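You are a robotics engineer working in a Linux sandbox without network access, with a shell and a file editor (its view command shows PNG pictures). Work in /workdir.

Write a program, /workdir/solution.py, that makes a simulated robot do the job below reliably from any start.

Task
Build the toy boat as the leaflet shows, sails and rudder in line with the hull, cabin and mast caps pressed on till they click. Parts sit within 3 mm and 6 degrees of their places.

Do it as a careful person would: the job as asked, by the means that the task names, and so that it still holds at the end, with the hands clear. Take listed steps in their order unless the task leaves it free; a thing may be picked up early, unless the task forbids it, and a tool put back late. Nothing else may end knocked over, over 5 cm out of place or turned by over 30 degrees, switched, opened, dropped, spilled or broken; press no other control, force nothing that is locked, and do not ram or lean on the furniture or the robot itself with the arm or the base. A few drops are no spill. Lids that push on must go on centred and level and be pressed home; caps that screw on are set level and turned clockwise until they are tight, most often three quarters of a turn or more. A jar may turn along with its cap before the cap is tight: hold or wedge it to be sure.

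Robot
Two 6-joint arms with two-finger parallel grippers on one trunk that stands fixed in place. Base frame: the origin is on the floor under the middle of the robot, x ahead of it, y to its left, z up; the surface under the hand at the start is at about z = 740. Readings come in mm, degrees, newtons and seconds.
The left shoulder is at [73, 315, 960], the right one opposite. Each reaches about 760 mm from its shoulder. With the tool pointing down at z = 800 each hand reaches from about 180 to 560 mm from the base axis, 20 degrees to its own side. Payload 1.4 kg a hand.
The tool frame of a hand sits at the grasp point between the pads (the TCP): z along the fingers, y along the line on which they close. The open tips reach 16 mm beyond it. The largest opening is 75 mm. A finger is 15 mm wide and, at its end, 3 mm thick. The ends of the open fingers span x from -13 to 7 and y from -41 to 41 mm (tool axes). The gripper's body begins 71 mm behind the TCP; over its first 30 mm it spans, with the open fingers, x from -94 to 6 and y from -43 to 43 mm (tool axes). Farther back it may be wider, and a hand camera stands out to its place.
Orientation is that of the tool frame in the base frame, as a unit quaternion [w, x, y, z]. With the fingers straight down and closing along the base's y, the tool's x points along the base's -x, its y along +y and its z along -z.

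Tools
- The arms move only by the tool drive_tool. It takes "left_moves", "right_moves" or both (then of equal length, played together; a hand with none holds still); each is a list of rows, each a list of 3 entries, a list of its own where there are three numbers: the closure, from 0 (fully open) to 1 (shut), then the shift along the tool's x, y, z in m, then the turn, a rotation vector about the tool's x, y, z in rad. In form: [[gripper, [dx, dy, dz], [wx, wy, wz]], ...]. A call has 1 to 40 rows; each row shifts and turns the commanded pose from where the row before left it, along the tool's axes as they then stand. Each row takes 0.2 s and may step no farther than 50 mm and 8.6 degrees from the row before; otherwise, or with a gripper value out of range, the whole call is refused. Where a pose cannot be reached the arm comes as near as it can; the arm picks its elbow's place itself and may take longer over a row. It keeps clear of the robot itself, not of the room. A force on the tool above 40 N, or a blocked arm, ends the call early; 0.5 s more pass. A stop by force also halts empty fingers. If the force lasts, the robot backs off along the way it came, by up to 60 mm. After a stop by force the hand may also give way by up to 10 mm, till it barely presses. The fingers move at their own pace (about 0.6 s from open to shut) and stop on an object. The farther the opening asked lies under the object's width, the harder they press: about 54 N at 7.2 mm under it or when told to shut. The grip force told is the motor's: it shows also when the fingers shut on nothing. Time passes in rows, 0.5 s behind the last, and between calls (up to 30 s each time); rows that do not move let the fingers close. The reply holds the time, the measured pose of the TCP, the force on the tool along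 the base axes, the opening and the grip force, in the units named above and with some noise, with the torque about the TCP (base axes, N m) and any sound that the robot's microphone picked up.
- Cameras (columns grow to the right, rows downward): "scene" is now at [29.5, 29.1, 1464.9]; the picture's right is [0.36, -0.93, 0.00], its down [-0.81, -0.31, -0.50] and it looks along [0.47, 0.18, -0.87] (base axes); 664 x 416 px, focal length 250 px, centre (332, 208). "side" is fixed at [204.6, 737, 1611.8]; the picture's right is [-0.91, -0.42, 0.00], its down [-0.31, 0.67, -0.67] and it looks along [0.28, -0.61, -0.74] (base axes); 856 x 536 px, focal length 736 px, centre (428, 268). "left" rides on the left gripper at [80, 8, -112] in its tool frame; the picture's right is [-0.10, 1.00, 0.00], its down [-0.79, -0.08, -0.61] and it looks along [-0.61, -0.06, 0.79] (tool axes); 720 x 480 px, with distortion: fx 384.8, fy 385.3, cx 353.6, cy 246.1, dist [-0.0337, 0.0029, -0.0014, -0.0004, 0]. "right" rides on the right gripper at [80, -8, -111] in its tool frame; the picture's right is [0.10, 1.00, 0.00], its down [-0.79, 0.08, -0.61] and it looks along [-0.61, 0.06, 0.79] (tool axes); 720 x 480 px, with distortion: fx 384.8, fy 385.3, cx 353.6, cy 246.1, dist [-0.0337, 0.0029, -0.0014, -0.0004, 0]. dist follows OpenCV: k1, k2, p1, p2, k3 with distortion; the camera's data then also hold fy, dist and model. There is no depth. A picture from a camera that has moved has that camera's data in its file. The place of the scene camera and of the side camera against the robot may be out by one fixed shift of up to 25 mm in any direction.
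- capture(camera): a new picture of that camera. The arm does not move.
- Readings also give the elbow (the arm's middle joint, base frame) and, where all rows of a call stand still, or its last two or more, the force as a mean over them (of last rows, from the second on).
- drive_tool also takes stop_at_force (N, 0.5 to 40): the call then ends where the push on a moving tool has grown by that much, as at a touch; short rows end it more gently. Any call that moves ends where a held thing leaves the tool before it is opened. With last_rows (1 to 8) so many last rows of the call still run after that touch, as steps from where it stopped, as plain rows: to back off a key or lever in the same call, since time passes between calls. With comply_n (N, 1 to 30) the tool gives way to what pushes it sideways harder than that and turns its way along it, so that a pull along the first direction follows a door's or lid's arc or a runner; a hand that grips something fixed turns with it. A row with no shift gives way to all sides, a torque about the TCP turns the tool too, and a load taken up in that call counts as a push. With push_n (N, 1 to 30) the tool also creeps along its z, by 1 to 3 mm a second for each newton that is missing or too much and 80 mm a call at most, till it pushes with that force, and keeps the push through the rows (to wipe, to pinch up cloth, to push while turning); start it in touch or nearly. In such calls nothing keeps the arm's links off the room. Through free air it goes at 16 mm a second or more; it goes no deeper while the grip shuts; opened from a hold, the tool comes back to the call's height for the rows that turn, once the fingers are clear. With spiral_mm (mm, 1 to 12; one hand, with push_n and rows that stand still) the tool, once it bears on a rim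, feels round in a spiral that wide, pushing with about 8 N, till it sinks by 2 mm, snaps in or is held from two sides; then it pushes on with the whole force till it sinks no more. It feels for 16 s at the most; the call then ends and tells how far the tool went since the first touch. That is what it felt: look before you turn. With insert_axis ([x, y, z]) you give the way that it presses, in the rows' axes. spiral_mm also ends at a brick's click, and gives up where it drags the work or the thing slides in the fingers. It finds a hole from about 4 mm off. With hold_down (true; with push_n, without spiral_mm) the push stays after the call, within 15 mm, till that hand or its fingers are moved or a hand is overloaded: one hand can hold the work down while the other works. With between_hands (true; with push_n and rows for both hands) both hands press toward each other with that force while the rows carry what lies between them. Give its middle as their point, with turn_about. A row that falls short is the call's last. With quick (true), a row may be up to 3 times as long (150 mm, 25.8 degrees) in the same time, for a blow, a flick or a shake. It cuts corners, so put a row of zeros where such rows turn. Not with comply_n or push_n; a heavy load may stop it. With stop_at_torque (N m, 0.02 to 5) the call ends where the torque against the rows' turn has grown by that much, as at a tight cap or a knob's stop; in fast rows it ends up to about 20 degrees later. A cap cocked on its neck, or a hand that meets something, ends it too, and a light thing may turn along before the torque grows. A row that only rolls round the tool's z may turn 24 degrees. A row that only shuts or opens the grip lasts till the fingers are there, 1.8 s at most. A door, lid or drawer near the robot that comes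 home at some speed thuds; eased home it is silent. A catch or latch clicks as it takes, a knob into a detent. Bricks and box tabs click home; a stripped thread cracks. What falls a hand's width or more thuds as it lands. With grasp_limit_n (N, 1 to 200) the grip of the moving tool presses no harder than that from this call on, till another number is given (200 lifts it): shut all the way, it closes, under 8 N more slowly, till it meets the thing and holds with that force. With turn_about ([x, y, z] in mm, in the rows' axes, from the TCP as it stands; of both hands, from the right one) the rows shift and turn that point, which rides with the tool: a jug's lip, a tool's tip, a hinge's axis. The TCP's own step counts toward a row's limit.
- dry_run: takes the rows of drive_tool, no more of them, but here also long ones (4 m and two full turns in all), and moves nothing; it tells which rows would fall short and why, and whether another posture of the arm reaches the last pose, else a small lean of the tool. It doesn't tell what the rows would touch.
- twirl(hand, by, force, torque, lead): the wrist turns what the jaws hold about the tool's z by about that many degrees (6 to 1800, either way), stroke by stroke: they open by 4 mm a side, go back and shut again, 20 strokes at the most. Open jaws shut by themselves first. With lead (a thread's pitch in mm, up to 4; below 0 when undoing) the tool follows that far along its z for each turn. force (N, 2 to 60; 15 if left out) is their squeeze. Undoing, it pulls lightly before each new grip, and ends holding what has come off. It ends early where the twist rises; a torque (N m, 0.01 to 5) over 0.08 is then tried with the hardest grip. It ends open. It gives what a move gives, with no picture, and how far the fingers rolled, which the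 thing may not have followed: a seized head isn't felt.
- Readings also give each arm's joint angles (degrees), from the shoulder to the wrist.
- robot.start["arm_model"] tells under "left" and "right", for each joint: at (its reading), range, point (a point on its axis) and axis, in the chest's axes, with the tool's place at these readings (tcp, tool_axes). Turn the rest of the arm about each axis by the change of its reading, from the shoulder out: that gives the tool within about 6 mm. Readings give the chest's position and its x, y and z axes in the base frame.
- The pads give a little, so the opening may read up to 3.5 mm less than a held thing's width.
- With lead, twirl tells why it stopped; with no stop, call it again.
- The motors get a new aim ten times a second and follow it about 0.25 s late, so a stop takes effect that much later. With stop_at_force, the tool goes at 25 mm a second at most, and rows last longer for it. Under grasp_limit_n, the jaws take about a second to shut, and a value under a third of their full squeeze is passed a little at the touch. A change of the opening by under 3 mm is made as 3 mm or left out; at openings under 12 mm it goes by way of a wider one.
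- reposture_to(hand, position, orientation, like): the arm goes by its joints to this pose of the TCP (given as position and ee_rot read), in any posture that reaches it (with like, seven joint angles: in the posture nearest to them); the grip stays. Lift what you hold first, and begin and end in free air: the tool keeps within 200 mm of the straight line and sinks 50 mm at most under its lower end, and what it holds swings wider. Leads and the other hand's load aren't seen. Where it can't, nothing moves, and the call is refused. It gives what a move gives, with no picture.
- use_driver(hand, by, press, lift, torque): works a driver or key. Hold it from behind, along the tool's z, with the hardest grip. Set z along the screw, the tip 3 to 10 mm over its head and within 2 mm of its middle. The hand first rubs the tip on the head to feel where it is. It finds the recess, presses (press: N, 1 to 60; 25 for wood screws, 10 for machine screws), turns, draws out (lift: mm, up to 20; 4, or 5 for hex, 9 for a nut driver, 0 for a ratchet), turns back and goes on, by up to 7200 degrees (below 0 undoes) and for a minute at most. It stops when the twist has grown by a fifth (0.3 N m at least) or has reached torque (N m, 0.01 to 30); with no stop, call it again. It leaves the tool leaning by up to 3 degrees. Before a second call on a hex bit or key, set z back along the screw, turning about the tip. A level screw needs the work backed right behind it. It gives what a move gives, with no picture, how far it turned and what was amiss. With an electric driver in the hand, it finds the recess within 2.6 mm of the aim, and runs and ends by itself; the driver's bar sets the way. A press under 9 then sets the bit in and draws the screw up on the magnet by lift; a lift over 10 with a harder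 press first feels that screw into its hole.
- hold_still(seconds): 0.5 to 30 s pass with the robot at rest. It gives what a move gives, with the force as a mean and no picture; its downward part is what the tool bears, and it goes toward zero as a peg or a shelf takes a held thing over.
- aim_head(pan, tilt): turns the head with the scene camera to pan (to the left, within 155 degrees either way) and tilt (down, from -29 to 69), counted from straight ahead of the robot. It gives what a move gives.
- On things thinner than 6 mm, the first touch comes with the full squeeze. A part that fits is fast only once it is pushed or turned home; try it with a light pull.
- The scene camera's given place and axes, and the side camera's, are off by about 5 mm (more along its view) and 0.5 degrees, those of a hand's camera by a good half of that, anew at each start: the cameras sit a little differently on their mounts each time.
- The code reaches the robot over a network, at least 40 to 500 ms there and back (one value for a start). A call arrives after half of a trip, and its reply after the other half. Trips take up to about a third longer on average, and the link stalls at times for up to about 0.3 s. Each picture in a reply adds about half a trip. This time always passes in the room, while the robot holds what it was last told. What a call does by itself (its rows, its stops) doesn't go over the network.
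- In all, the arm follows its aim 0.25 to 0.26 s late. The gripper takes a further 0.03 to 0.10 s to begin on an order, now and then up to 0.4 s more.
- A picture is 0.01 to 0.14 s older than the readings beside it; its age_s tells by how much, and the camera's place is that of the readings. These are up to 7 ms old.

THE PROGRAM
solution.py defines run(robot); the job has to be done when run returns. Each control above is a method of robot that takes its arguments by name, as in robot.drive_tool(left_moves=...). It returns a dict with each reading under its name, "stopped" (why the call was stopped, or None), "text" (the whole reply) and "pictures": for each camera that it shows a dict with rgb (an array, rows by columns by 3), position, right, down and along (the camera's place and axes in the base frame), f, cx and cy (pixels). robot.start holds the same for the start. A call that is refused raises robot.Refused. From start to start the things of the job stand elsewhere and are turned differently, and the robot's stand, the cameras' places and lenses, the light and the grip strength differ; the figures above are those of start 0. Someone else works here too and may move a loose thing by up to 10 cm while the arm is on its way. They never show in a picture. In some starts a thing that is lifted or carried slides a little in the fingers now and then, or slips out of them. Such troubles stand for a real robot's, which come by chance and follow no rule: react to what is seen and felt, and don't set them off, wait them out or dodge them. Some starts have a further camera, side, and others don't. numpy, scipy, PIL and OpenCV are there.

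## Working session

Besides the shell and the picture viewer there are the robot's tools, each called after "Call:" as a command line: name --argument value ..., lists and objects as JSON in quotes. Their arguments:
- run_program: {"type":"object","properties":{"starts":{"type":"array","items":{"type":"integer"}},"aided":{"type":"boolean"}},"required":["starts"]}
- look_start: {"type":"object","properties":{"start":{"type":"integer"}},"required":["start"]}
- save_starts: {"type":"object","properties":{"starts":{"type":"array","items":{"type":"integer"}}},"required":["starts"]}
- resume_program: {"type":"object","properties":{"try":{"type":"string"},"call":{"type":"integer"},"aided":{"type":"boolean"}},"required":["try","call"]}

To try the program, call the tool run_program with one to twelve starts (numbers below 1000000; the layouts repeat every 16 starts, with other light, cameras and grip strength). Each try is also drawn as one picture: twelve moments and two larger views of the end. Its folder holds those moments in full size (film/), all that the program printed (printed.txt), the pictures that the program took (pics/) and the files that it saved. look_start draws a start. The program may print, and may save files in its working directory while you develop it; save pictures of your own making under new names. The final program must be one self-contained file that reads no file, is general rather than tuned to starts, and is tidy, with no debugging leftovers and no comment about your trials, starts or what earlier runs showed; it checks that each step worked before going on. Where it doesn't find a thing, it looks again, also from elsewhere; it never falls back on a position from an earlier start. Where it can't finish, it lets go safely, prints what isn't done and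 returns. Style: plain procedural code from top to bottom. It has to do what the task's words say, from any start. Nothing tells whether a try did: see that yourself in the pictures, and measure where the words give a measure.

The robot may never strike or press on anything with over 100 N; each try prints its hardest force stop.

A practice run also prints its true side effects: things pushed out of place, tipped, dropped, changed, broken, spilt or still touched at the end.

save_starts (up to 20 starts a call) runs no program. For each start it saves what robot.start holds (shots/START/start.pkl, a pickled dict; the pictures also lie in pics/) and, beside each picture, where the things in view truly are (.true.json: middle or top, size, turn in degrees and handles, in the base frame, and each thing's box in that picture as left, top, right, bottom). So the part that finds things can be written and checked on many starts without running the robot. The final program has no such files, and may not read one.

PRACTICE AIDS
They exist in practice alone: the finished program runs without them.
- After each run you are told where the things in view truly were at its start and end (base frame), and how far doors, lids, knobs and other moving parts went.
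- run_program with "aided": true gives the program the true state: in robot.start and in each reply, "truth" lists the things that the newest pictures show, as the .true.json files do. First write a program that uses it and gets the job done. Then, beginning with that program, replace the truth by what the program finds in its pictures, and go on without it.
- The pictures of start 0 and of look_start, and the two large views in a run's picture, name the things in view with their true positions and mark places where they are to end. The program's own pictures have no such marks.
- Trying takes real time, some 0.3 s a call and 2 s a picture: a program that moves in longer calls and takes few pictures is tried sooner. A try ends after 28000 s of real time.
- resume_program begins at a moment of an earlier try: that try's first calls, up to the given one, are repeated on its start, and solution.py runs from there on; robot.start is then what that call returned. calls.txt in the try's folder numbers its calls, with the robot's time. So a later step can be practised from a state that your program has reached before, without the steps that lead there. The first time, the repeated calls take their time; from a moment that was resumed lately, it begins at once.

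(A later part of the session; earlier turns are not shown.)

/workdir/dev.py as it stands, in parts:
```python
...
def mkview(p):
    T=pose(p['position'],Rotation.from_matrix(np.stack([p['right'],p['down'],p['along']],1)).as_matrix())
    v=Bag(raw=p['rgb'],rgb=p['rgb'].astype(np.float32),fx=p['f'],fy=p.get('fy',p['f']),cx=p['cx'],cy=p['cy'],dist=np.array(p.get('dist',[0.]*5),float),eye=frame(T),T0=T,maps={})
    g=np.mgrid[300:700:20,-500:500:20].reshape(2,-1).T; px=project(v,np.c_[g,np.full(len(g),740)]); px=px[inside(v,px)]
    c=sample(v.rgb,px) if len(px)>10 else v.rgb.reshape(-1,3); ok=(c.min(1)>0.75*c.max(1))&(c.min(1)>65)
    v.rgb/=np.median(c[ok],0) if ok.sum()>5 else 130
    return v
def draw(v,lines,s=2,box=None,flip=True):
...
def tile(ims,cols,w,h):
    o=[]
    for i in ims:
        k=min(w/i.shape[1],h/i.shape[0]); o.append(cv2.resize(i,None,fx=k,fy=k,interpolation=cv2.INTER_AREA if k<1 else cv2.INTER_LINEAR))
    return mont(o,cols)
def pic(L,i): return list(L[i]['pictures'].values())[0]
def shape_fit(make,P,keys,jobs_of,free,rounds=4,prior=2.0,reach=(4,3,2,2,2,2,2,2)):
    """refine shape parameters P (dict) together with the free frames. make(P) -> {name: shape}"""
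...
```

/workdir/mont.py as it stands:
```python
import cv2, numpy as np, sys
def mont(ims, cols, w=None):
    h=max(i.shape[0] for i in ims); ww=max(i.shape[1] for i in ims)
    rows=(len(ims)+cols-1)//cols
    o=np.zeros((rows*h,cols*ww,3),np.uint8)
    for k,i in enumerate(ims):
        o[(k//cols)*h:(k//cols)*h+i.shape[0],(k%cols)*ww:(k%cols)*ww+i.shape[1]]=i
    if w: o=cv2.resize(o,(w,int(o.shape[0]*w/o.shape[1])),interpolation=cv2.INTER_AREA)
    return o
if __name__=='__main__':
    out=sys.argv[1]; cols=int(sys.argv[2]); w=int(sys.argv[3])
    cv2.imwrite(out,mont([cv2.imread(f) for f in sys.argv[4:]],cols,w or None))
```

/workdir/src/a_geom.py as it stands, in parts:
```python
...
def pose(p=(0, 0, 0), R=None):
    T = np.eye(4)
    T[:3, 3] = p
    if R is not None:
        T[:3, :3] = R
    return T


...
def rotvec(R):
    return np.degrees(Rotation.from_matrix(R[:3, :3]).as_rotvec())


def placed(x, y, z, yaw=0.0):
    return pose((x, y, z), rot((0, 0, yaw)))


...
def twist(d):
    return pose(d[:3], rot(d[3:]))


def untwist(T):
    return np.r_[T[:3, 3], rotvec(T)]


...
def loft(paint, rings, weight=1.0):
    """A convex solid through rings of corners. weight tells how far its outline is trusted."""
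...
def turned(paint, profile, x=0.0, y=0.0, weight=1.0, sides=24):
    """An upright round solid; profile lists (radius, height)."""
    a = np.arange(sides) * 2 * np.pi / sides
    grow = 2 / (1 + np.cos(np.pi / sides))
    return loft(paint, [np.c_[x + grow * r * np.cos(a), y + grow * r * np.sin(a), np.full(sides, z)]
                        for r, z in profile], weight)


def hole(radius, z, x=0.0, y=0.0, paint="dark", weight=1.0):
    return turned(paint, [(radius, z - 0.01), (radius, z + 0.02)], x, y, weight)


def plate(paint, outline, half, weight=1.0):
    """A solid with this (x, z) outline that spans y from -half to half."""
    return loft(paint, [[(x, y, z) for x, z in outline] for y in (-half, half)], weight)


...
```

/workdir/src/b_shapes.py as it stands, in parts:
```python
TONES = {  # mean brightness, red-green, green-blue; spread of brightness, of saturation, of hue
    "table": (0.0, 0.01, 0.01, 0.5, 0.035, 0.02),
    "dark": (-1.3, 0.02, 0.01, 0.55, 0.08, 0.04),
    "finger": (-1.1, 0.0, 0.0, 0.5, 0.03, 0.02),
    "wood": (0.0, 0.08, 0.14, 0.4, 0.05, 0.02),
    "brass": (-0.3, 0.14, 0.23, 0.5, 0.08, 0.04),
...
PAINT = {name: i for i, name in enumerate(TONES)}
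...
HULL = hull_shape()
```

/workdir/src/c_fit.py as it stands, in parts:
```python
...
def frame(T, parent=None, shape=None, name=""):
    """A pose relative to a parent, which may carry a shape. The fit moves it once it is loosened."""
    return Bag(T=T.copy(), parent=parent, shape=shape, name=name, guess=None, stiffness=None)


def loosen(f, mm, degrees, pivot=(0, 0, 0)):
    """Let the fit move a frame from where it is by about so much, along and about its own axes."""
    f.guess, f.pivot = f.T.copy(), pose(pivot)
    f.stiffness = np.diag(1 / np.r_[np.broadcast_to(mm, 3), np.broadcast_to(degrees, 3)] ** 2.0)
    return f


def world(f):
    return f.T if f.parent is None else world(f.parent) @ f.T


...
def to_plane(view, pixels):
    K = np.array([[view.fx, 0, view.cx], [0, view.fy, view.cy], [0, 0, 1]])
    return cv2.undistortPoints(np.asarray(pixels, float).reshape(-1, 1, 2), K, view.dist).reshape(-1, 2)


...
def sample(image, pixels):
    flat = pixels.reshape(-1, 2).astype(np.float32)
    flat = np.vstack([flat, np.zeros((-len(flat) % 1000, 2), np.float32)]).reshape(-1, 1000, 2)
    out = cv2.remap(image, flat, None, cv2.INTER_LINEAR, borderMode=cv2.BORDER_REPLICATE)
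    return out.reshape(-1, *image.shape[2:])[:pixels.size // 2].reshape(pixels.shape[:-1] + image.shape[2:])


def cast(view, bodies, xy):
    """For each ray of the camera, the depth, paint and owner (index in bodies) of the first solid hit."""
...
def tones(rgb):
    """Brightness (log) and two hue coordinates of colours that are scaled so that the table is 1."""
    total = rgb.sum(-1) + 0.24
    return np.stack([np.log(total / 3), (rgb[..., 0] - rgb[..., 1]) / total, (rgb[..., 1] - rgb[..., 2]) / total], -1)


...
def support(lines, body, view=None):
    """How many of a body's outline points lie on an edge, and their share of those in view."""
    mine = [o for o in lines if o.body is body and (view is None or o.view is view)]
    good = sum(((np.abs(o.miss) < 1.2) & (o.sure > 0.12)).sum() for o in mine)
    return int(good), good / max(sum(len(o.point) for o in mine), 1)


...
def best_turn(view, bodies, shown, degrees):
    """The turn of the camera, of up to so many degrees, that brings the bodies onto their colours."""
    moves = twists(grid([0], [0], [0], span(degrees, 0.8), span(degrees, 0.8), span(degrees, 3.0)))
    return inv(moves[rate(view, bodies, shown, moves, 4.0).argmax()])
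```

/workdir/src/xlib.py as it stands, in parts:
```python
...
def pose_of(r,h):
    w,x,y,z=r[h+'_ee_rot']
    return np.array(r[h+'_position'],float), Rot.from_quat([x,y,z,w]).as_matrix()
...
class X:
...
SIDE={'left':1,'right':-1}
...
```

View /workdir/view/a.png

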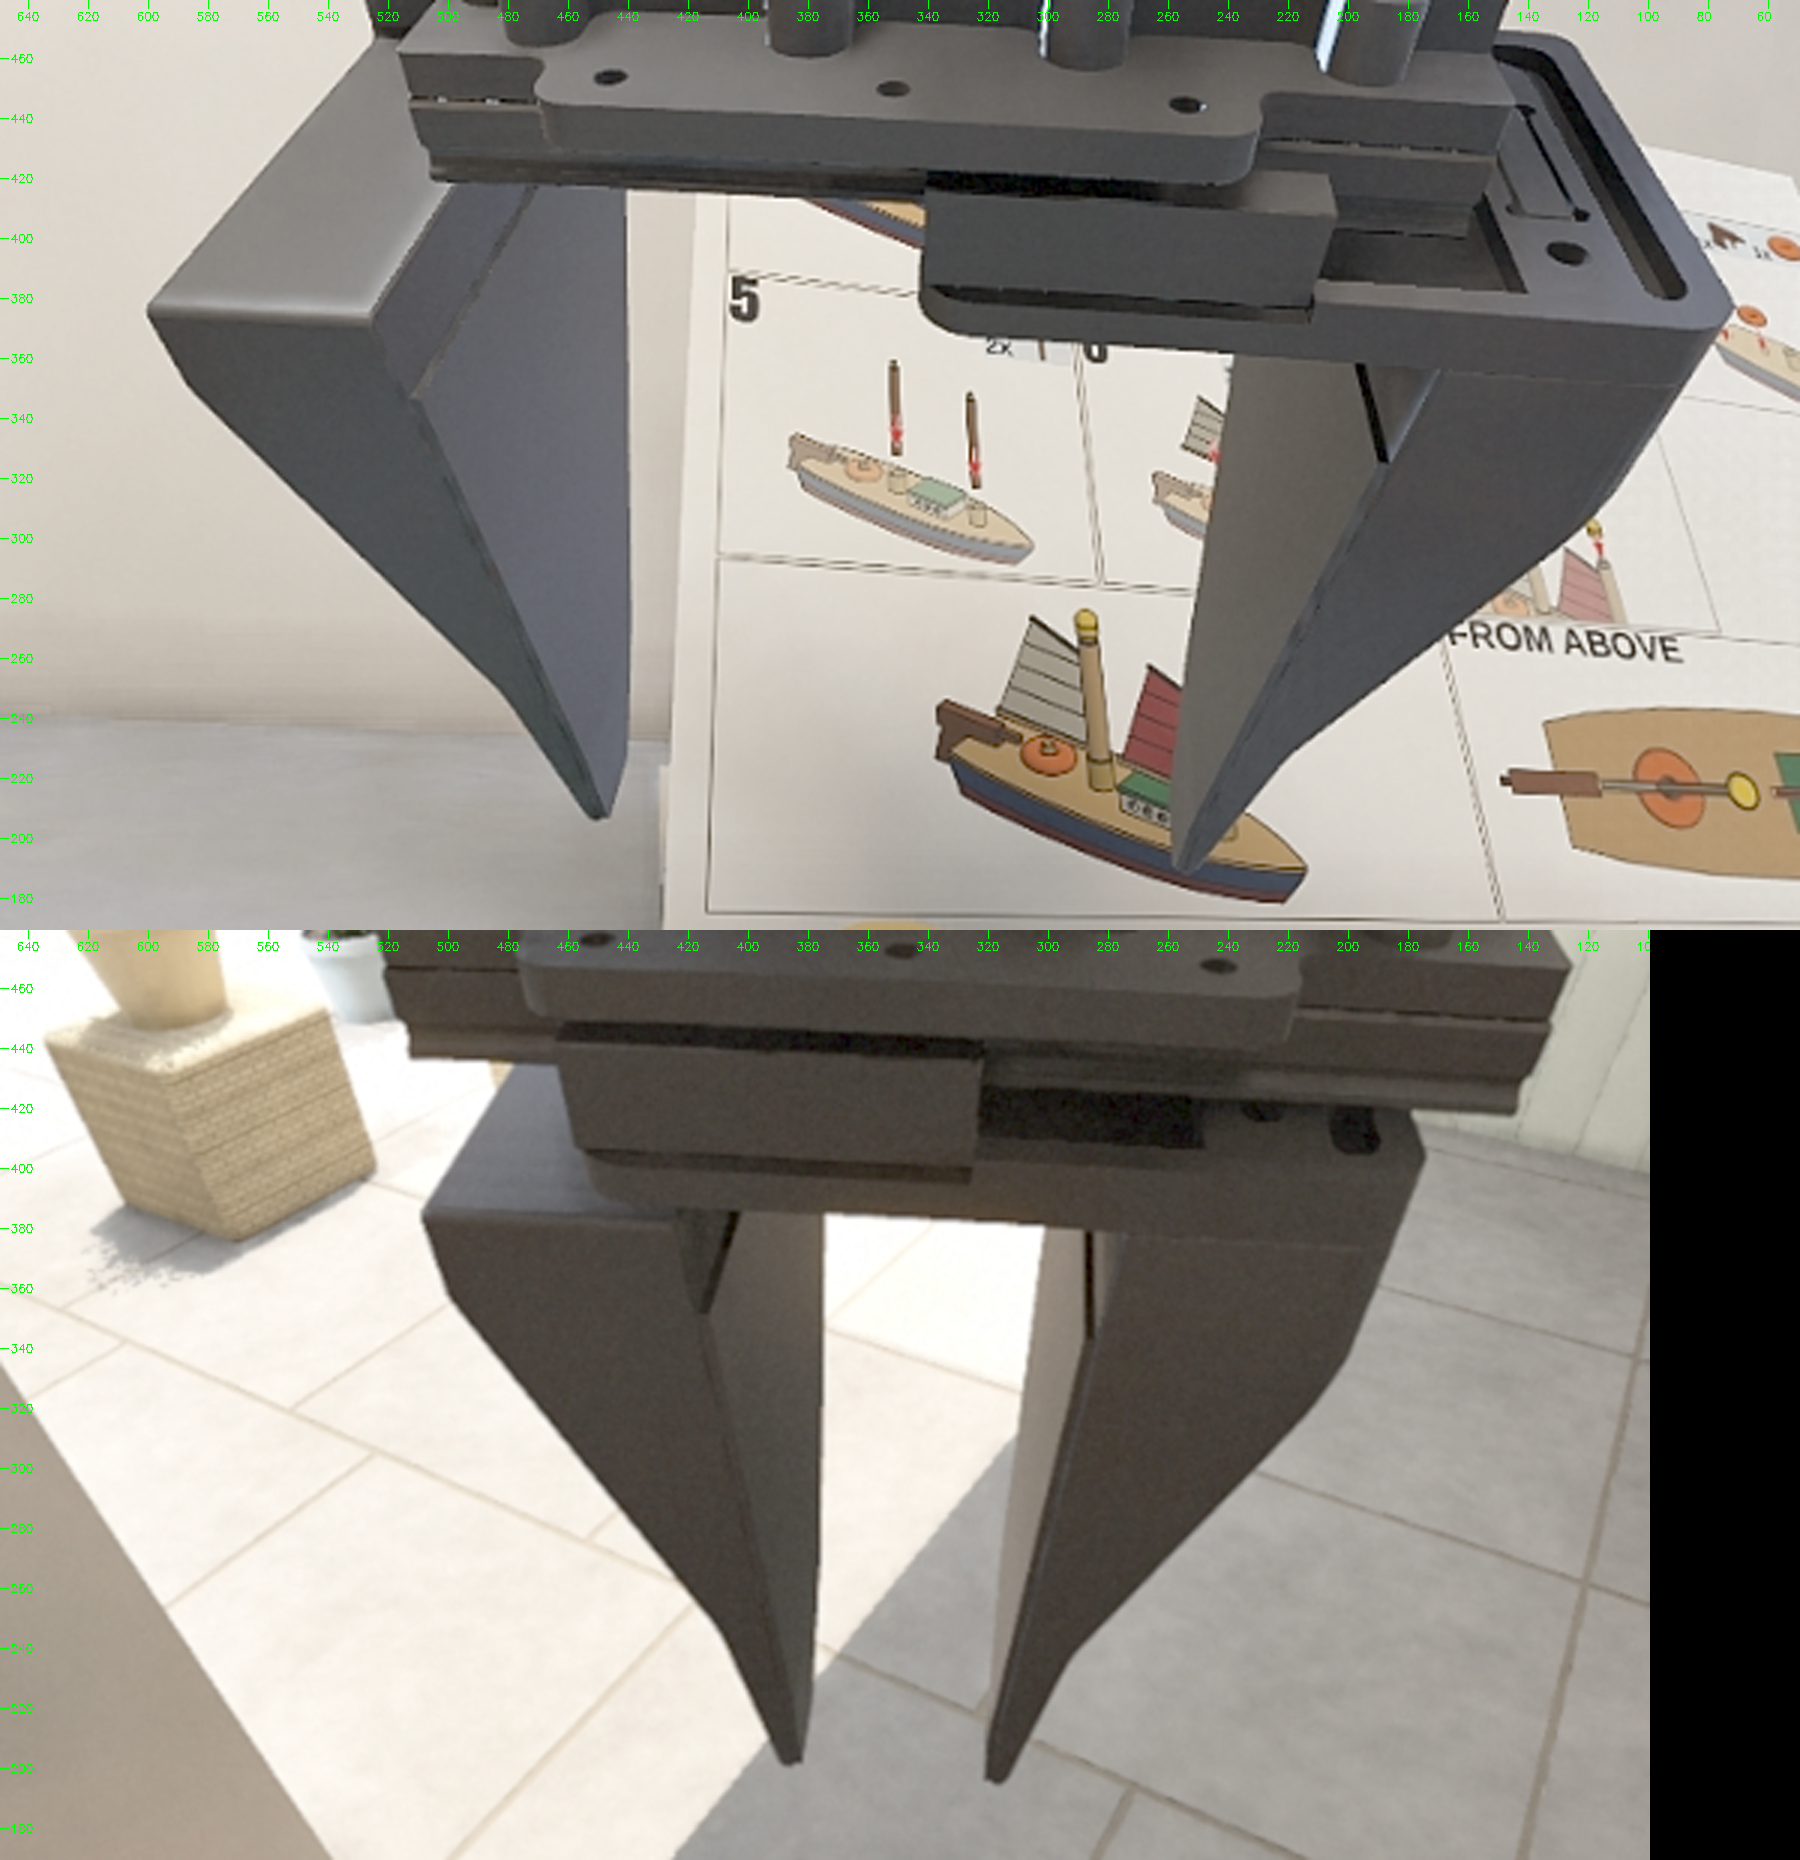

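```bash
cd /workdir; cat > /tmp/f.py <<'E'
import sys; sys.path[:0]=['/workdir','/workdir/src']
from dev import *; import xlib
L=pickle.load(open('runs/004_start1/log.pkl','rb'))
v=mkview(pic(L,35)); C=inv(pose(*xlib.pose_of(L[34],'right')))@v.T0
def ray(X,Y): return C[:3,:3]@np.r_[to_plane(v,[649.5-(X+.5)/3,479.5-(Y+.5)/3])[0],1]
def on(X,Y,ax,val): d=ray(X,Y); return (C[:3,3]+d*(val-C[ax,3])/d[ax]).round(1)
print('+y inner',[on(*p,1,37.5).tolist() for p in [(415,397),(510,620),(603,818),(612,808),(626,760),(631,650),(626,190),(535,188)]])
print('-y inner',[on(*p,1,-37.5).tolist() for p in [(1385,462),(1300,625),(1182,871),(1172,860),(1172,810),(1186,670),(1235,352),(1358,362)]])
for x in (7,):
  print('+y outer',[on(*p,0,x).tolist() for p in [(148,312),(188,385),(500,693),(590,815),(372,318),(415,397)]])
  print('-y outer',[on(*p,0,x).tolist() for p in [(1735,315),(1695,385),(1612,500),(1570,545),(1285,760),(1197,868),(1385,462),(920,300),(960,335),(1440,372)]])
print('body',[on(*p,2,-71).tolist() for p in [(430,180),(1495,205),(920,200),(372,42),(1590,50)]])
E
python3 /tmp/f.py
```

```text
+y inner [[8.9, 37.5, -52.5], [7.5, 37.5, -23.9], [3.7, 37.5, 19.5], [0.6, 37.5, 21.9], [-7.4, 37.5, 22.0], [-18.5, 37.5, 11.2], [-51.4, 37.5, -37.6], [-24.5, 37.5, -52.3]]
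-y inner [[12.7, -37.5, -55.2], [9.9, -37.5, -34.2], [6.0, -37.5, 16.4], [1.5, -37.5, 21.6], [-5.2, -37.5, 19.8], [-18.6, -37.5, 6.7], [-38.7, -37.5, -28.3], [0.4, -37.5, -55.0]]
+y outer [[7.0, 58.7, -58.0], [7.0, 58.8, -50.9], [7.0, 42.3, -10.8], [7.0, 37.1, 13.5], [7.0, 39.8, -58.4], [7.0, 38.7, -50.9]]
-y outer [[7.0, -58.9, -65.4], [7.0, -59.3, -59.6], [7.0, -58.7, -48.4], [7.0, -57.7, -43.3], [7.0, -43.0, -10.0], [7.0, -38.7, 13.7], [7.0, -40.0, -50.6], [7.0, -2.9, -62.4], [7.0, -6.0, -59.7], [7.0, -41.1, -59.2]]
body [[9.0, 30.4, -71.0], [5.0, -40.8, -71.0], [8.7, -2.9, -71.0], [-12.1, 42.8, -71.0], [-20.9, -54.4, -71.0]]
```

```bash
cd /workdir; cat > fingerfit.py <<'E'
from dev import *
sys.path.insert(0,'src'); import xlib
P=dict(z0=16,n0=5,f0=-6,t0=2.2,z1=12,n1=7,f1=-13,t1=2.6,z2=-10,n2=7,f2=-30,t2=5,z3=-47,n3=7,f3=-57,t3=21,zm=2,fm=-22,gap=0,u=2)
def finger(g,s):
    def ring(z,n,f,t): return [(n,s*g.gap,z),(n,s*t,z),(f,s*min(t,g.u+(t-g.u)*.3),z),(f,s*g.gap,z)]
    k=(g.zm-g.z1)/(g.z2-g.z1)
    R=[ring(g.z0,g.n0,g.f0,g.t0),ring(g.z1,g.n1,g.f1,g.t1),ring(g.zm,g.n1+k*(g.n2-g.n1),g.fm,g.t1+k*(g.t2-g.t1)),ring(g.z2,g.n2,g.f2,g.t2),ring(g.z3,g.n3,g.f3,g.t3),ring(-60,7,-70,21)]
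    return [loft('finger',R[i:i+2],float(i<4)) for i in range(5)]
def make(P):
    g=Bag(**P); return {'p':finger(g,1),'m':finger(g,-1)+[loft('finger',[[(7,y,z),(7,-21,z),(-20,-21,z),(-20,y,z)] for z,y in((-59,35),(-70,35))],0)]}
S=make(P); items=[]; eyes=[]
def add(p,tool,op,eye=None):
    v=mkview(p)
    if eye is None: eye=loosen(frame(inv(tool)@v.T0),2,.2); eyes.append(eye)
    v.eye=eye; b=[frame(placed(0,op/2,0),shape=S['p'],name='p'),frame(placed(0,-op/2,0),shape=S['m'],name='m')]
    items.append((v,b)); return eye
for s in range(0,16):
    d=pickle.load(open(f'shots/{s}/start.pkl','rb'))
    for h in('left','right'): add(d['pictures'][h],pose(*xlib.pose_of(d,h)),d[h+'_opening'])
L=pickle.load(open('runs/005_start0/log.pkl','rb')); E={}
for i,r in enumerate(L):
    if r['tag']=='finger':
        h=list(r['pictures'])[0]; E[h]=add(pic(L,i),pose(*xlib.pose_of(L[i-1],h)),L[i-1][h+'_opening'],E.get(h))
for e in eyes: fit([(v,b,b) for v,b in items if v.eye is e],[e],(20,14,10,6,4))
def jobs(S):
    for v,b in items:
        for f in b: f.shape=S[f.name]
    return [(v,b,b) for v,b in items]
lines=shape_fit(make,P,[k for k in P if k!='u'],jobs,eyes,8,3,(8,6,5,4,3,3,2,2))
D=np.array([np.r_[e.T[:3,3]-e.guess[:3,3],rotvec(e.T@inv(e.guess))] for e in eyes]); print(D.mean(0),D.std(0)); print(D[[0,-2,1,-1]]); print(np.array([np.sqrt(np.diag(e.cover)) for e in eyes]).mean(0))
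print([round(support(lines,b[0])[1]+support(lines,b[1])[1],1).item() for v,b in items])
cv2.imwrite('view/a.png',tile([draw(items[k][0],lines,2) for k in (0,3,5,8,34,41)],2,900,380))
E
time python3 fingerfit.py
```

```text
rms 0.216 z0=17.57(0.36) n0=5.02(0.34) f0=-5.64(0.41) t0=3.05(0.10) z1=12.86(0.40) n1=5.93(0.36) f1=-10.20(0.40) t1=3.23(0.09) z2=-9.56(0.38) n2=6.44(0.36) f2=-26.51(0.36) t2=6.79(0.11) z3=-50.06(0.92) n3=8.78(0.40) f3=-52.98(0.67) t3=20.58(0.33) zm=2.01(0.37) fm=-19.50(0.37) gap=0.25(0.03)
[-0.17 -0.26  0.01  0.02 -0.   -0.02] [1.99 1.65 2.92 0.18 0.1  0.12]
[[-0.97  0.58 -0.18 -0.24 -0.04  0.09]
 [-1.65 -0.44 -0.29 -0.22 -0.   -0.02]
 [-0.31  0.88  0.84  0.19 -0.12 -0.24]
 [ 0.04  1.61  1.11  0.13 -0.06 -0.12]]
[0.44 0.3  0.18 0.13 0.16 0.09]
[1.8, 1.9, 1.7, 1.9, 1.9, 1.9, 1.9, 2.0, 1.8, 1.9, 1.8, 1.8, 1.8, 1.9, 1.9, 1.8, 1.8, 1.9, 1.7, 1.9, 1.7, 1.9, 1.8, 1.9, 1.9, 1.8, 1.8, 2.0, 1.8, 1.9, 1.8, 1.9, 1.7, 1.6, 1.6, 1.4, 0.6, 1.8, 2.0, 1.8, 1.6, 1.4, 0.6, 2.0]
real	0m8.403s
user	0m10.315s
sys	0m0.526s
```

View /workdir/view/a.png

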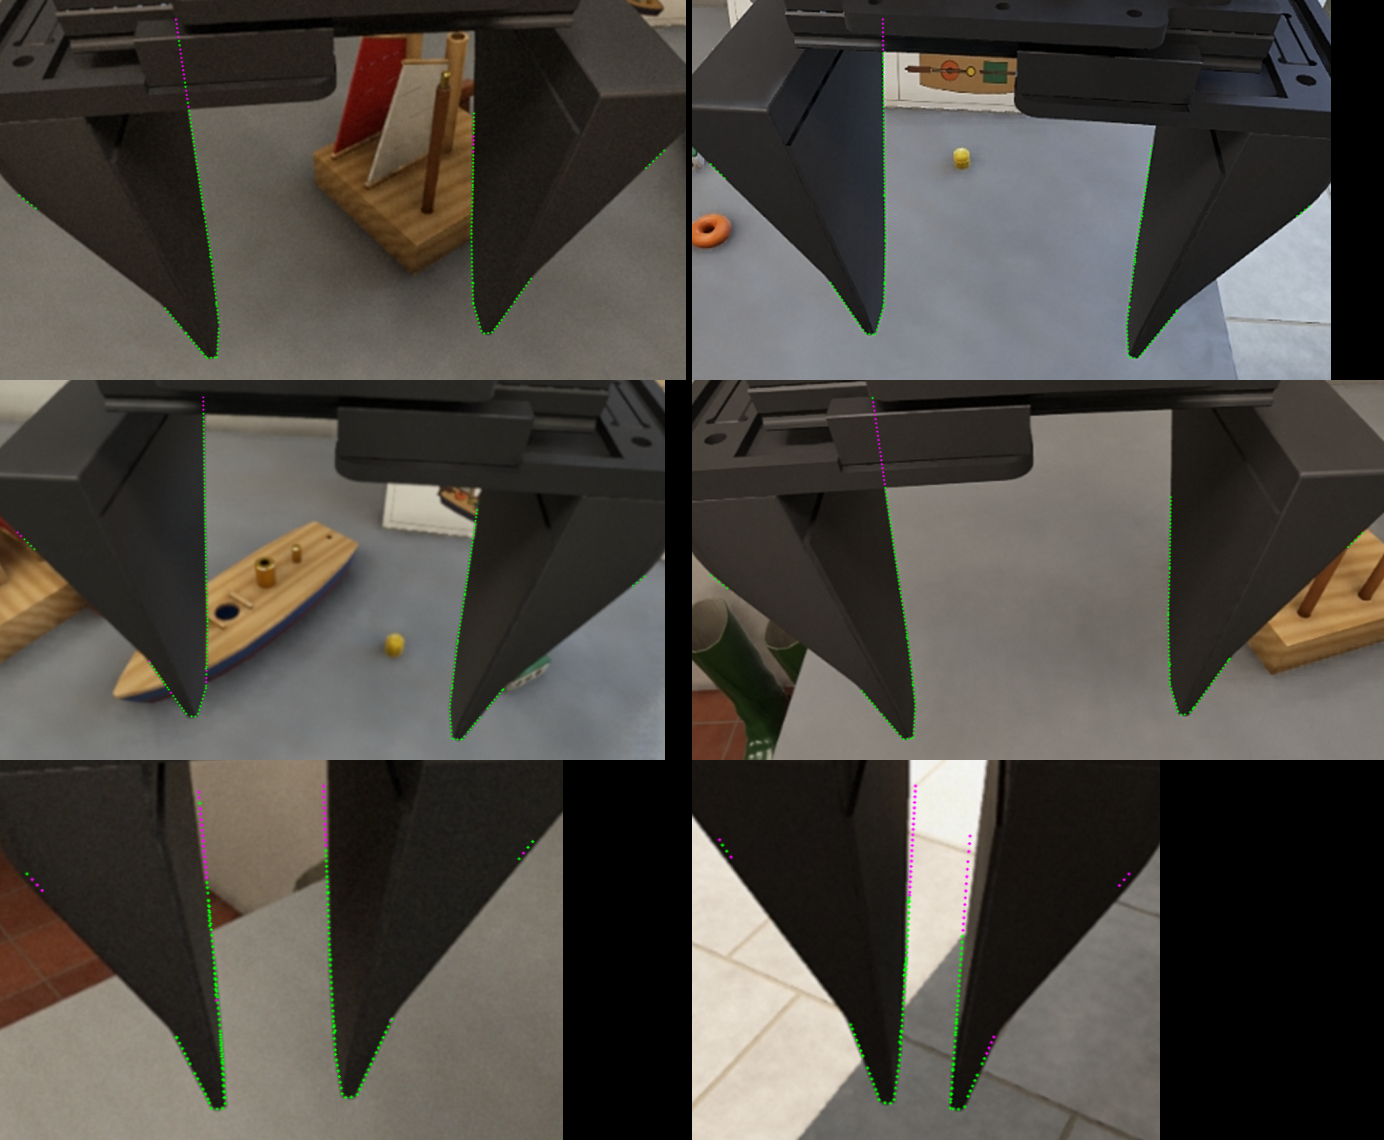

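```bash
cd /workdir; python3 - <<'E'
s=open('fingerfit.py').read()
s=s.replace("P=dict(z0=16,n0=5,f0=-6,t0=2.2,z1=12,n1=7,f1=-13,t1=2.6,z2=-10,n2=7,f2=-30,t2=5,z3=-47,n3=7,f3=-57,t3=21,zm=2,fm=-22,gap=0,u=2)","P=dict(z0=17,n0=5,f0=-6,t0=3,z1=12.5,n1=6,f1=-11,t1=3.2,z2=-10,n2=6.5,f2=-28,t2=6.8,z3=-48,n3=8,f3=-57,t3=20,zm=2,fm=-20,gap=0,u=2,g2=.3,g3=1.5,gm=0,g1=0)")
s=s.replace("def ring(z,n,f,t): return [(n,s*g.gap,z),(n,s*t,z),(f,s*min(t,g.u+(t-g.u)*.3),z),(f,s*g.gap,z)]","def ring(z,n,f,t,p=0): return [(n,s*p,z),(n,s*t,z),(f,s*max(p+1,min(t,g.u+(t-g.u)*.3)),z),(f,s*p,z)]")
s=s.replace("g.f0,g.t0)","g.f0,g.t0,g.gap)").replace("g.f1,g.t1)","g.f1,g.t1,g.g1)").replace("g.t1+k*(g.t2-g.t1))","g.t1+k*(g.t2-g.t1),g.gm)").replace("g.f2,g.t2)","g.f2,g.t2,g.g2)").replace("g.f3,g.t3)","g.f3,g.t3,g.g3)").replace("-70,21)]","-70,21,2)]")
s=s.replace("range(0,16)","range(0,32)")
open('fingerfit.py','w').write(s)
E
python3 fingerfit.py | cut -c1-400 | head -3
cat > partfit.py <<'E'
from dev import *
L=pickle.load(open('runs/004_start1/log.pkl','rb'))
P=dict(br=12,bh=33,cr=9,c1=13,c2=17,c2r=7.5,c3=20,c3r=3.5,R=13,rr=7.5,ax=26,ay=22,az=17.5,ah=22,wx=25,wy=21,px=13,pz=9,pr=3.2)
def make(P):
    g=Bag(**P); a=np.radians(np.arange(-90,91,22.5))
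    def roof(e,z): return [(x*(g.ax-e),y*(g.ay-e),z) for x,y in((-1,-1),(1,-1),(1,1),(-1,1))]
    t=np.arange(16)*np.pi/8
    return dict(ballast=[turned('brass',[(g.br-.8,0),(g.br,.8),(g.br,g.bh-.8),(g.br-.8,g.bh)])],cap=[turned('yellow',[(g.cr,0),(g.cr,g.c1),(g.c2r,g.c2),(g.c3r,g.c3)])],
       ring=[turned('orange',list(zip(g.R+g.rr*np.cos(a),g.rr+g.rr*np.sin(a))))],cabin=[box('white',-g.wx,g.wx,g.wy,0,g.az),loft('green',[roof(0,g.az),roof(0,g.ah-1.2),roof(1.2,g.ah)])]+[plate('dark',np.c_[x+g.pr*np.cos(t),g.pz+g.pr*np.sin(t)],g.wy+.4) for x in(-g.px,0,g.px)])
S=make(P)
hull=frame(placed(453,102,740,-12),shape=HULL,name='hull')
B=[loosen(frame(placed(*p),shape=S[n],name=n),[2,2,.01],[.01,.01,2]) for n,p in [('ballast',(683,-97,740)),('ring',(528,-118,740)),('cabin',(640,-33,740,-69)),('cap',(540,-27,740)),('cap',(654,-364,740))]]
idx=[4,12,17,19,21,23,25,27,29,31,33,35]; V=[mkview(pic(L,i)) for i in idx]; ALL=B+[hull]
for i,v in zip(idx,V):
    v.eye.T=pose(v.T0[:3,3]+[-6,-2,5],v.T0[:3,:3]);v.eye.T=v.eye.T@best_turn(v,ALL,ALL,8); loosen(v.eye,6,2)
    l=fit([(v,ALL,ALL)],[v.eye],(14,10,6,4)); print(i,[round(support(l,b)[1],2).item() if support(l,b)[0] else 0 for b in ALL],untwist(v.eye.T@inv(v.T0))[3:],v.eye.T[:3,3]-v.T0[:3,3])
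def jobs(S):
    for b in B: b.shape=S[b.name]
    return [(v,ALL,ALL) for v in V]
lines=shape_fit(make,P,list(P),jobs,[v.eye for v in V]+B,8,2,(6,5,4,4,3,3,2,2))
for p in B: print(p.name,untwist(p.T))
cv2.imwrite('view/a.png',tile([draw(V[k],[o for o in lines if o.body is not hull],3) for k in (4,7,8,11)],2,900,400))
E
python3 partfit.py
```

```text
rms 0.156 z0=16.62(0.33) n0=5.72(0.28) f0=-4.82(0.44) t0=2.70(0.12) z1=15.60(0.31) n1=5.82(0.27) f1=-5.54(0.31) t1=3.01(0.07) z2=-8.03(0.28) n2=5.87(0.26) f2=-26.98(0.29) t2=7.17(0.07) z3=-45.69(0.68) n3=6.24(0.30) f3=-61.39(0.82) t3=21.93(0.28) zm=3.85(0.28) fm=-16.88(0.29) gap=0.12(0.06) g2=0.67(0.04) g3=3.07(0.14) gm=0.11(0.03) g1=0.02(0.04)
[-0.03 -0.29 -0.06  0.   -0.   -0.02] [2.36 1.73 3.07 0.13 0.09 0.11]
[[-0.65  0.75 -0.66 -0.11 -0.03  0.01]
4 [0.5, 0, 0.96, 1.0, 0, 0.91] [-2.7   0.64 -1.35] [-4.63 -3.53  5.94]
12 [0, 0, 0.91, 0.29, 0, 0.81] [-2.14  1.67 -1.21] [-4.96 -8.86  2.06]
17 [0.98, 0.89, 0.5, 0.79, 1.0, 0.79] [-1.13  1.24 -1.02] [-5.    1.4   3.61]
19 [1.0, 0.96, 0.96, 0.9, 0, 0.77] [-1.09  1.75 -1.22] [-7.14 -1.99  2.61]
21 [0.98, 0.95, 0.92, 0.84, 0.93, 0.73] [-0.94  0.89 -1.08] [-3.66 -0.69 -0.52]
23 [0.57, 0.89, 0.96, 0.8, 0, 0.84] [-1.51  1.17 -1.31] [-3.18 -1.28  2.25]
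25 [1.0, 0.7, 0.8, 0.84, 0, 0.69] [-1.46  1.51 -1.25] [-6.78 -2.7   0.87]
27 [1.0, 0.86, 0.91, 0.81, 1.0, 0.85] [-1.33  0.74 -1.1 ] [-2.61 -1.43 -1.76]
29 [0.96, 0, 0.94, 0.83, 0, 0.7] [-1.15  1.35 -1.31] [-8.06 -4.35  0.9 ]
31 [0.9, 0, 0.89, 0, 0, 0.68] [-0.93  0.32 -0.97] [-6.04 -1.46 -3.18]
33 [0.95, 0, 0.9, 0, 0, 0] [-0.55  1.5  -1.28] [-8.27 -4.47  1.15]
35 [0.9, 0, 0.92, 0, 0, 0] [-0.35  0.81 -0.93] [-6.81 -0.87 -1.13]
rms 0.226 br=11.76(0.04) bh=32.73(0.11) cr=8.97(0.05) c1=14.93(0.22) c2=18.77(0.26) c2r=6.55(0.24) c3=20.07(0.47) c3r=4.11(1.05) R=13.57(0.12) rr=7.37(0.08) ax=25.59(0.06) ay=21.42(0.14) az=17.30(0.10) ah=21.76(0.10) wx=25.03(0.06) wy=20.57(0.12) px=12.96(0.11) pz=9.19(0.12) pr=3.84(0.09)
ballast [681.91 -97.68 740.     0.    -0.     0.49]
ring [ 527.52 -118.6   740.     -0.      0.      0.01]
cabin [639.62 -33.87 740.     0.     0.   -69.21]
cap [539.86 -27.42 740.    -0.    -0.     0.54]
cap [ 652.76 -365.19  740.     -0.     -0.     -0.3 ]
```

View /workdir/view/a.png

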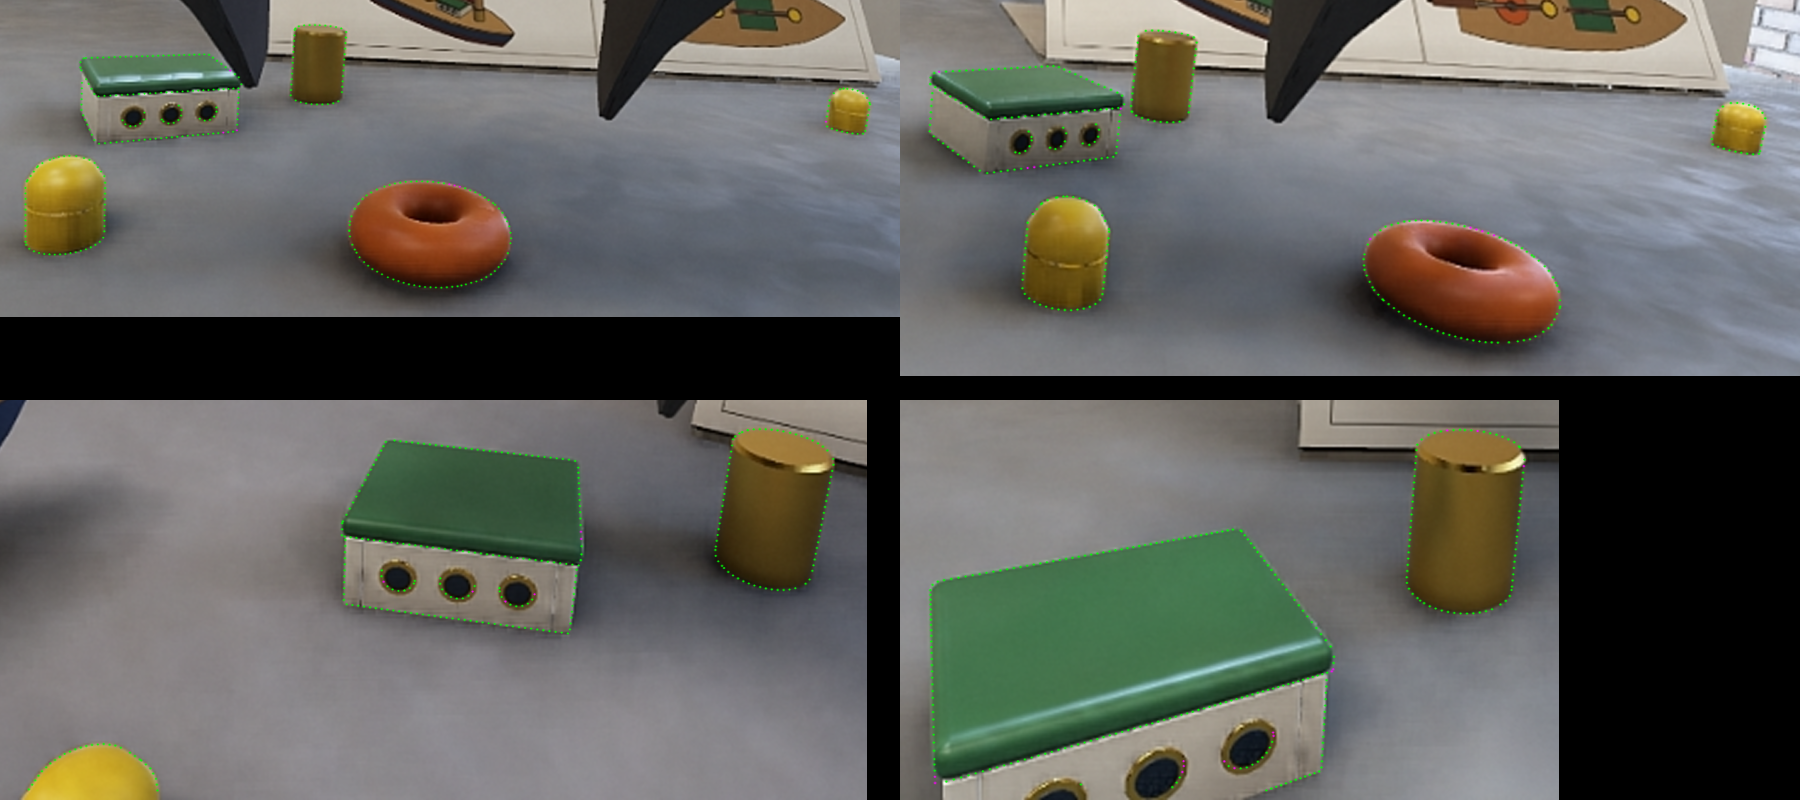

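```bash
cd /workdir; cat >> src/b_shapes.py <<'E'
BLOCK_TOP = 38.0
BLOCK = [box("wood", -78.2, 78.2, 72.6, 0, BLOCK_TOP)]
BALLAST = [turned("brass", [(11, 0), (11.8, 0.8), (11.8, 32), (11, 32.8)])]
CAP = [turned("yellow", [(9, 0), (9, 14.9), (6.6, 18.7), (4, 20)])]
RING = [turned("orange", [(13.4 + 7.4 * np.cos(a), 7.4 + 7.4 * np.sin(a)) for a in np.radians(range(-90, 91, 30))])]
MAST = [turned("mast", [(4.85, 0), (4.85, 139.2)]), turned("brass", [(2.9, 139.2), (2.9, 149), (2, 150)])]
RUDDER = [box("rudder", -35, 15, 5.6, 0, 15.4), rod("rudder", (15, 10.3), (33, 10.3), 3.1),
          plate("rudder", [(-16, 0), (-34, 0), (-42, -34), (-18, -34)], 2.2), turned("brass", [(2.9, -18), (2.9, 0)])]
CABIN = [box("white", -25, 25, 20.7, 0, 17.3),
         loft("green", [[(x * (25.7 - e), y * (21.5 - e), z) for x, y in ((-1, -1), (1, -1), (1, 1), (-1, 1))]
                        for e, z in ((0, 17.3), (0, 20.6), (1.2, 21.8))])]
CABIN += [plate("dark", [(x + 3.7 * np.cos(a), 9.2 + 3.7 * np.sin(a)) for a in np.radians(range(0, 360, 30))], 21.1, 0.5)
          for x in (-13, 0, 13)]


def sail_shape(paint):
    return [turned("wood", [(8.1, 0), (8.1, 107.2), (7.3, 108)]), hole(5.2, 108), rod("wood", (-7, 4), (-90, 4), 2.3),
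            rod("wood", (-7, 89.7), (-53, 106.9), 2.1), plate(paint, [(-7, 4), (-89, 4), (-51.4, 106.3), (-7, 89.7)], 0.5)]


def finger_shape(sign, carries_bar):
    """One finger in the tool's axes, with its pad in the plane y = 0."""
    cuts = [(16.5, 5.7, -4.8, 0.1, 2.8), (3.9, 5.8, -16.9, 0.1, 5.1), (-8, 5.9, -27, 0.7, 7.2), (-45.7, 6.2, -61.4, 3.1, 21.9),
            (-66, 6.2, -80, 3.1, 21.9)]
    rings = [[(near, sign * inner, z), (near, sign * outer, z), (far, sign * max(inner + 1, 1.4 + 0.3 * outer), z),
              (far, sign * inner, z)] for z, near, far, inner, outer in cuts]
    shape = [loft("finger", rings[i:i + 2], float(i < 3)) for i in range(4)]
    if carries_bar:
        shape.append(loft("finger", [[(7, -sign * 36, z), (7, sign * 22, z), (-20, sign * 22, z), (-20, -sign * 36, z)]
                                     for z in (-58, -72)], 0))
    return shape


PALM = [box("finger", -94, 7, 43, -101, -69, 0), turned("finger", [(33, -200), (33, -101)], -44, weight=0)]
E
cat > tonefit.py <<'E'
from dev import *
import json
sys.path.insert(0,'src'); import xlib
def things(s):
    seen={}
    for f in glob.glob(f'shots/{s}/pics/*.true.json'):
        for t in json.load(open(f))['things']: seen[(t['name'],tuple(t['centre']))]=t
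    return list(seen.values())
def bodies(th):
    B=[]
    for t in th:
        sh={'boat hull':HULL,'rigging block':BLOCK,'ballast weight':BALLAST,'life ring':RING,'boat cabin':CABIN,'mast cap':CAP}.get(t['name'])
        if sh is None: continue
        f=frame(placed(*t['centre'][:2],740,t['yaw']),shape=sh,name=t['name']); B.append(f)
        if sh is BLOCK:
            B+=[frame(placed(x,-47.5,12),f,MAST,'mast') for x in(-45,15)]+[frame(placed(19.7,y,38)@twist([0,0,0,0,-1.3,0]),f,sail_shape(c),c) for y,c in((2.7,'white'),(52.6,'red'))]+[frame(placed(68.3,52.6,38,180),f,RUDDER,'rudder')]
    return B
if __name__=='__main__':
    D={k:[] for k in range(len(TONES))}; views=[]
    def collect(v,B,F,kind):
        g=np.mgrid[4:v.rgb.shape[1]-4:2,4:v.rgb.shape[0]-4:2].reshape(2,-1).T.astype(float); sh=(len(range(4,v.rgb.shape[1]-4,2)),-1)
        d,p,o=cast(v,B+F,to_plane(v,g)); E=world(v.eye); r=np.c_[to_plane(v,g),np.ones(len(g))]@E[:3,:3].T; X=E[:3,3]+r*((740-E[2,3])/r[:,2:])
        ok=(o>=0)|((X[:,0]>260)&(X[:,0]<680)&(np.abs(X[:,1])<500)&(r[:,2]<0))
        P=p.reshape(sh).astype(np.uint8); k=np.ones((3,3),np.uint8); ok&=(cv2.erode(P,k)==cv2.dilate(P,k)).ravel()
        t=tones(sample(v.rgb,g))
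        for k in D:
            m=np.flatnonzero(ok&(p==k))
            if len(m)>3: D[k].append(t[np.random.choice(m,min(150,4*len(m)))])
    for s in list(range(32))+[33,49,65,81]:
        d=pickle.load(open(f'shots/{s}/start.pkl','rb')); B=bodies(things(s))
        for c in ('left','right'):
            v=mkview(d['pictures'][c]); tool=frame(pose(*xlib.pose_of(d,c))); v.eye=loosen(frame(inv(tool.T)@v.T0,tool),2.5,.15)
            F=[frame(placed(0,k*37.45,0),tool,finger_shape(k,k==xlib.SIDE[c])) for k in(1,-1)]+[frame(np.eye(4),tool,PALM)]
            fit([(v,F[:2],F)],[v.eye],(20,14,10,6,4,2))
            tool.T=world(v.eye)@best_turn(v,B,B+F,10)@inv(v.eye.T); loosen(tool,12,3)
            l=fit([(v,B,B+F)],[tool],(20,14,10,6,4,2)); n=sum(support(l,b)[0] for b in B); N=sum(len(o.point) for o in l)
            if n>150 and n>.65*N: collect(v,B,F,c); views.append((s,c))
            else: print('skip',s,c,n,N,end='; ')
    print(len(views))
    for name,k in PAINT.items():
        if not D[k]: continue
        a=np.vstack(D[k]); m=np.median(a,0); R=rot((np.degrees(np.arctan2(m[2],m[1])),0,0)); r=(a-m)@R
        print(name,len(D[k]),np.round(m,3).tolist(),'q68',np.round(np.percentile(np.abs(r),68,0),3).tolist(),'q95/2',np.round(np.percentile(np.abs(r),95,0)/2,3).tolist())
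    pickle.dump(D,open('tones.pkl','wb'))
E
time python3 tonefit.py
```

```text
skip 10 right 70 70; skip 11 right 105 107; skip 13 right 138 156; skip 17 right 143 162; skip 26 right 73 73; skip 27 right 105 109; skip 33 right 131 142; skip 81 right 150 162; 64
table 64 [0.0949999988079071, 0.0, 0.0] q68 [0.083, 0.004, 0.005] q95/2 [0.154, 0.005, 0.006]
dark 18 [-1.4160000085830688, 0.17499999701976776, 0.13899999856948853] q68 [0.505, 0.043, 0.04] q95/2 [0.396, 0.041, 0.059]
finger 64 [-0.925000011920929, 0.017999999225139618, 0.017999999225139618] q68 [0.309, 0.012, 0.009] q95/2 [0.514, 0.015, 0.011]
wood 61 [0.08799999952316284, 0.09200000017881393, 0.12200000137090683] q68 [0.185, 0.019, 0.009] q95/2 [0.31, 0.02, 0.011]
brass 61 [-0.5360000133514404, 0.1340000033378601, 0.23499999940395355] q68 [0.188, 0.068, 0.053] q95/2 [0.299, 0.056, 0.04]
blue 58 [-1.0210000276565552, -0.06199999898672104, -0.13500000536441803] q68 [0.279, 0.054, 0.014] q95/2 [0.317, 0.051, 0.021]
keel 15 [-1.2970000505447388, 0.26600000262260437, 0.012000000104308128] q68 [0.276, 0.048, 0.01] q95/2 [0.205, 0.04, 0.013]
mast 36 [-0.6269999742507935, 0.19499999284744263, 0.1509999930858612] q68 [0.174, 0.016, 0.012] q95/2 [0.165, 0.017, 0.011]
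rudder 31 [-0.7829999923706055, 0.19900000095367432, 0.12200000137090683] q68 [0.424, 0.032, 0.01] q95/2 [0.296, 0.03, 0.011]
white 55 [0.1379999965429306, 0.020999999716877937, 0.03700000047683716] q68 [0.244, 0.012, 0.005] q95/2 [0.201, 0.012, 0.005]
red 29 [-0.722000002861023, 0.47099998593330383, 0.03700000047683716] q68 [0.167, 0.024, 0.008] q95/2 [0.209, 0.035, 0.009]
green 47 [-0.328000009059906, -0.15299999713897705, 0.12200000137090683] q68 [0.142, 0.034, 0.011] q95/2 [0.203, 0.054, 0.014]
orange 35 [-0.12300000339746475, 0.27399998903274536, 0.14399999380111694] q68 [0.221, 0.05, 0.019] q95/2 [0.448, 0.07, 0.024]
yellow 54 [-0.0949999988079071, 0.09399999678134918, 0.2770000100135803] q68 [0.306, 0.027, 0.015] q95/2 [0.266, 0.028, 0.015]
real	1m5.351s
user	1m15.490s
sys	0m1.452s
```

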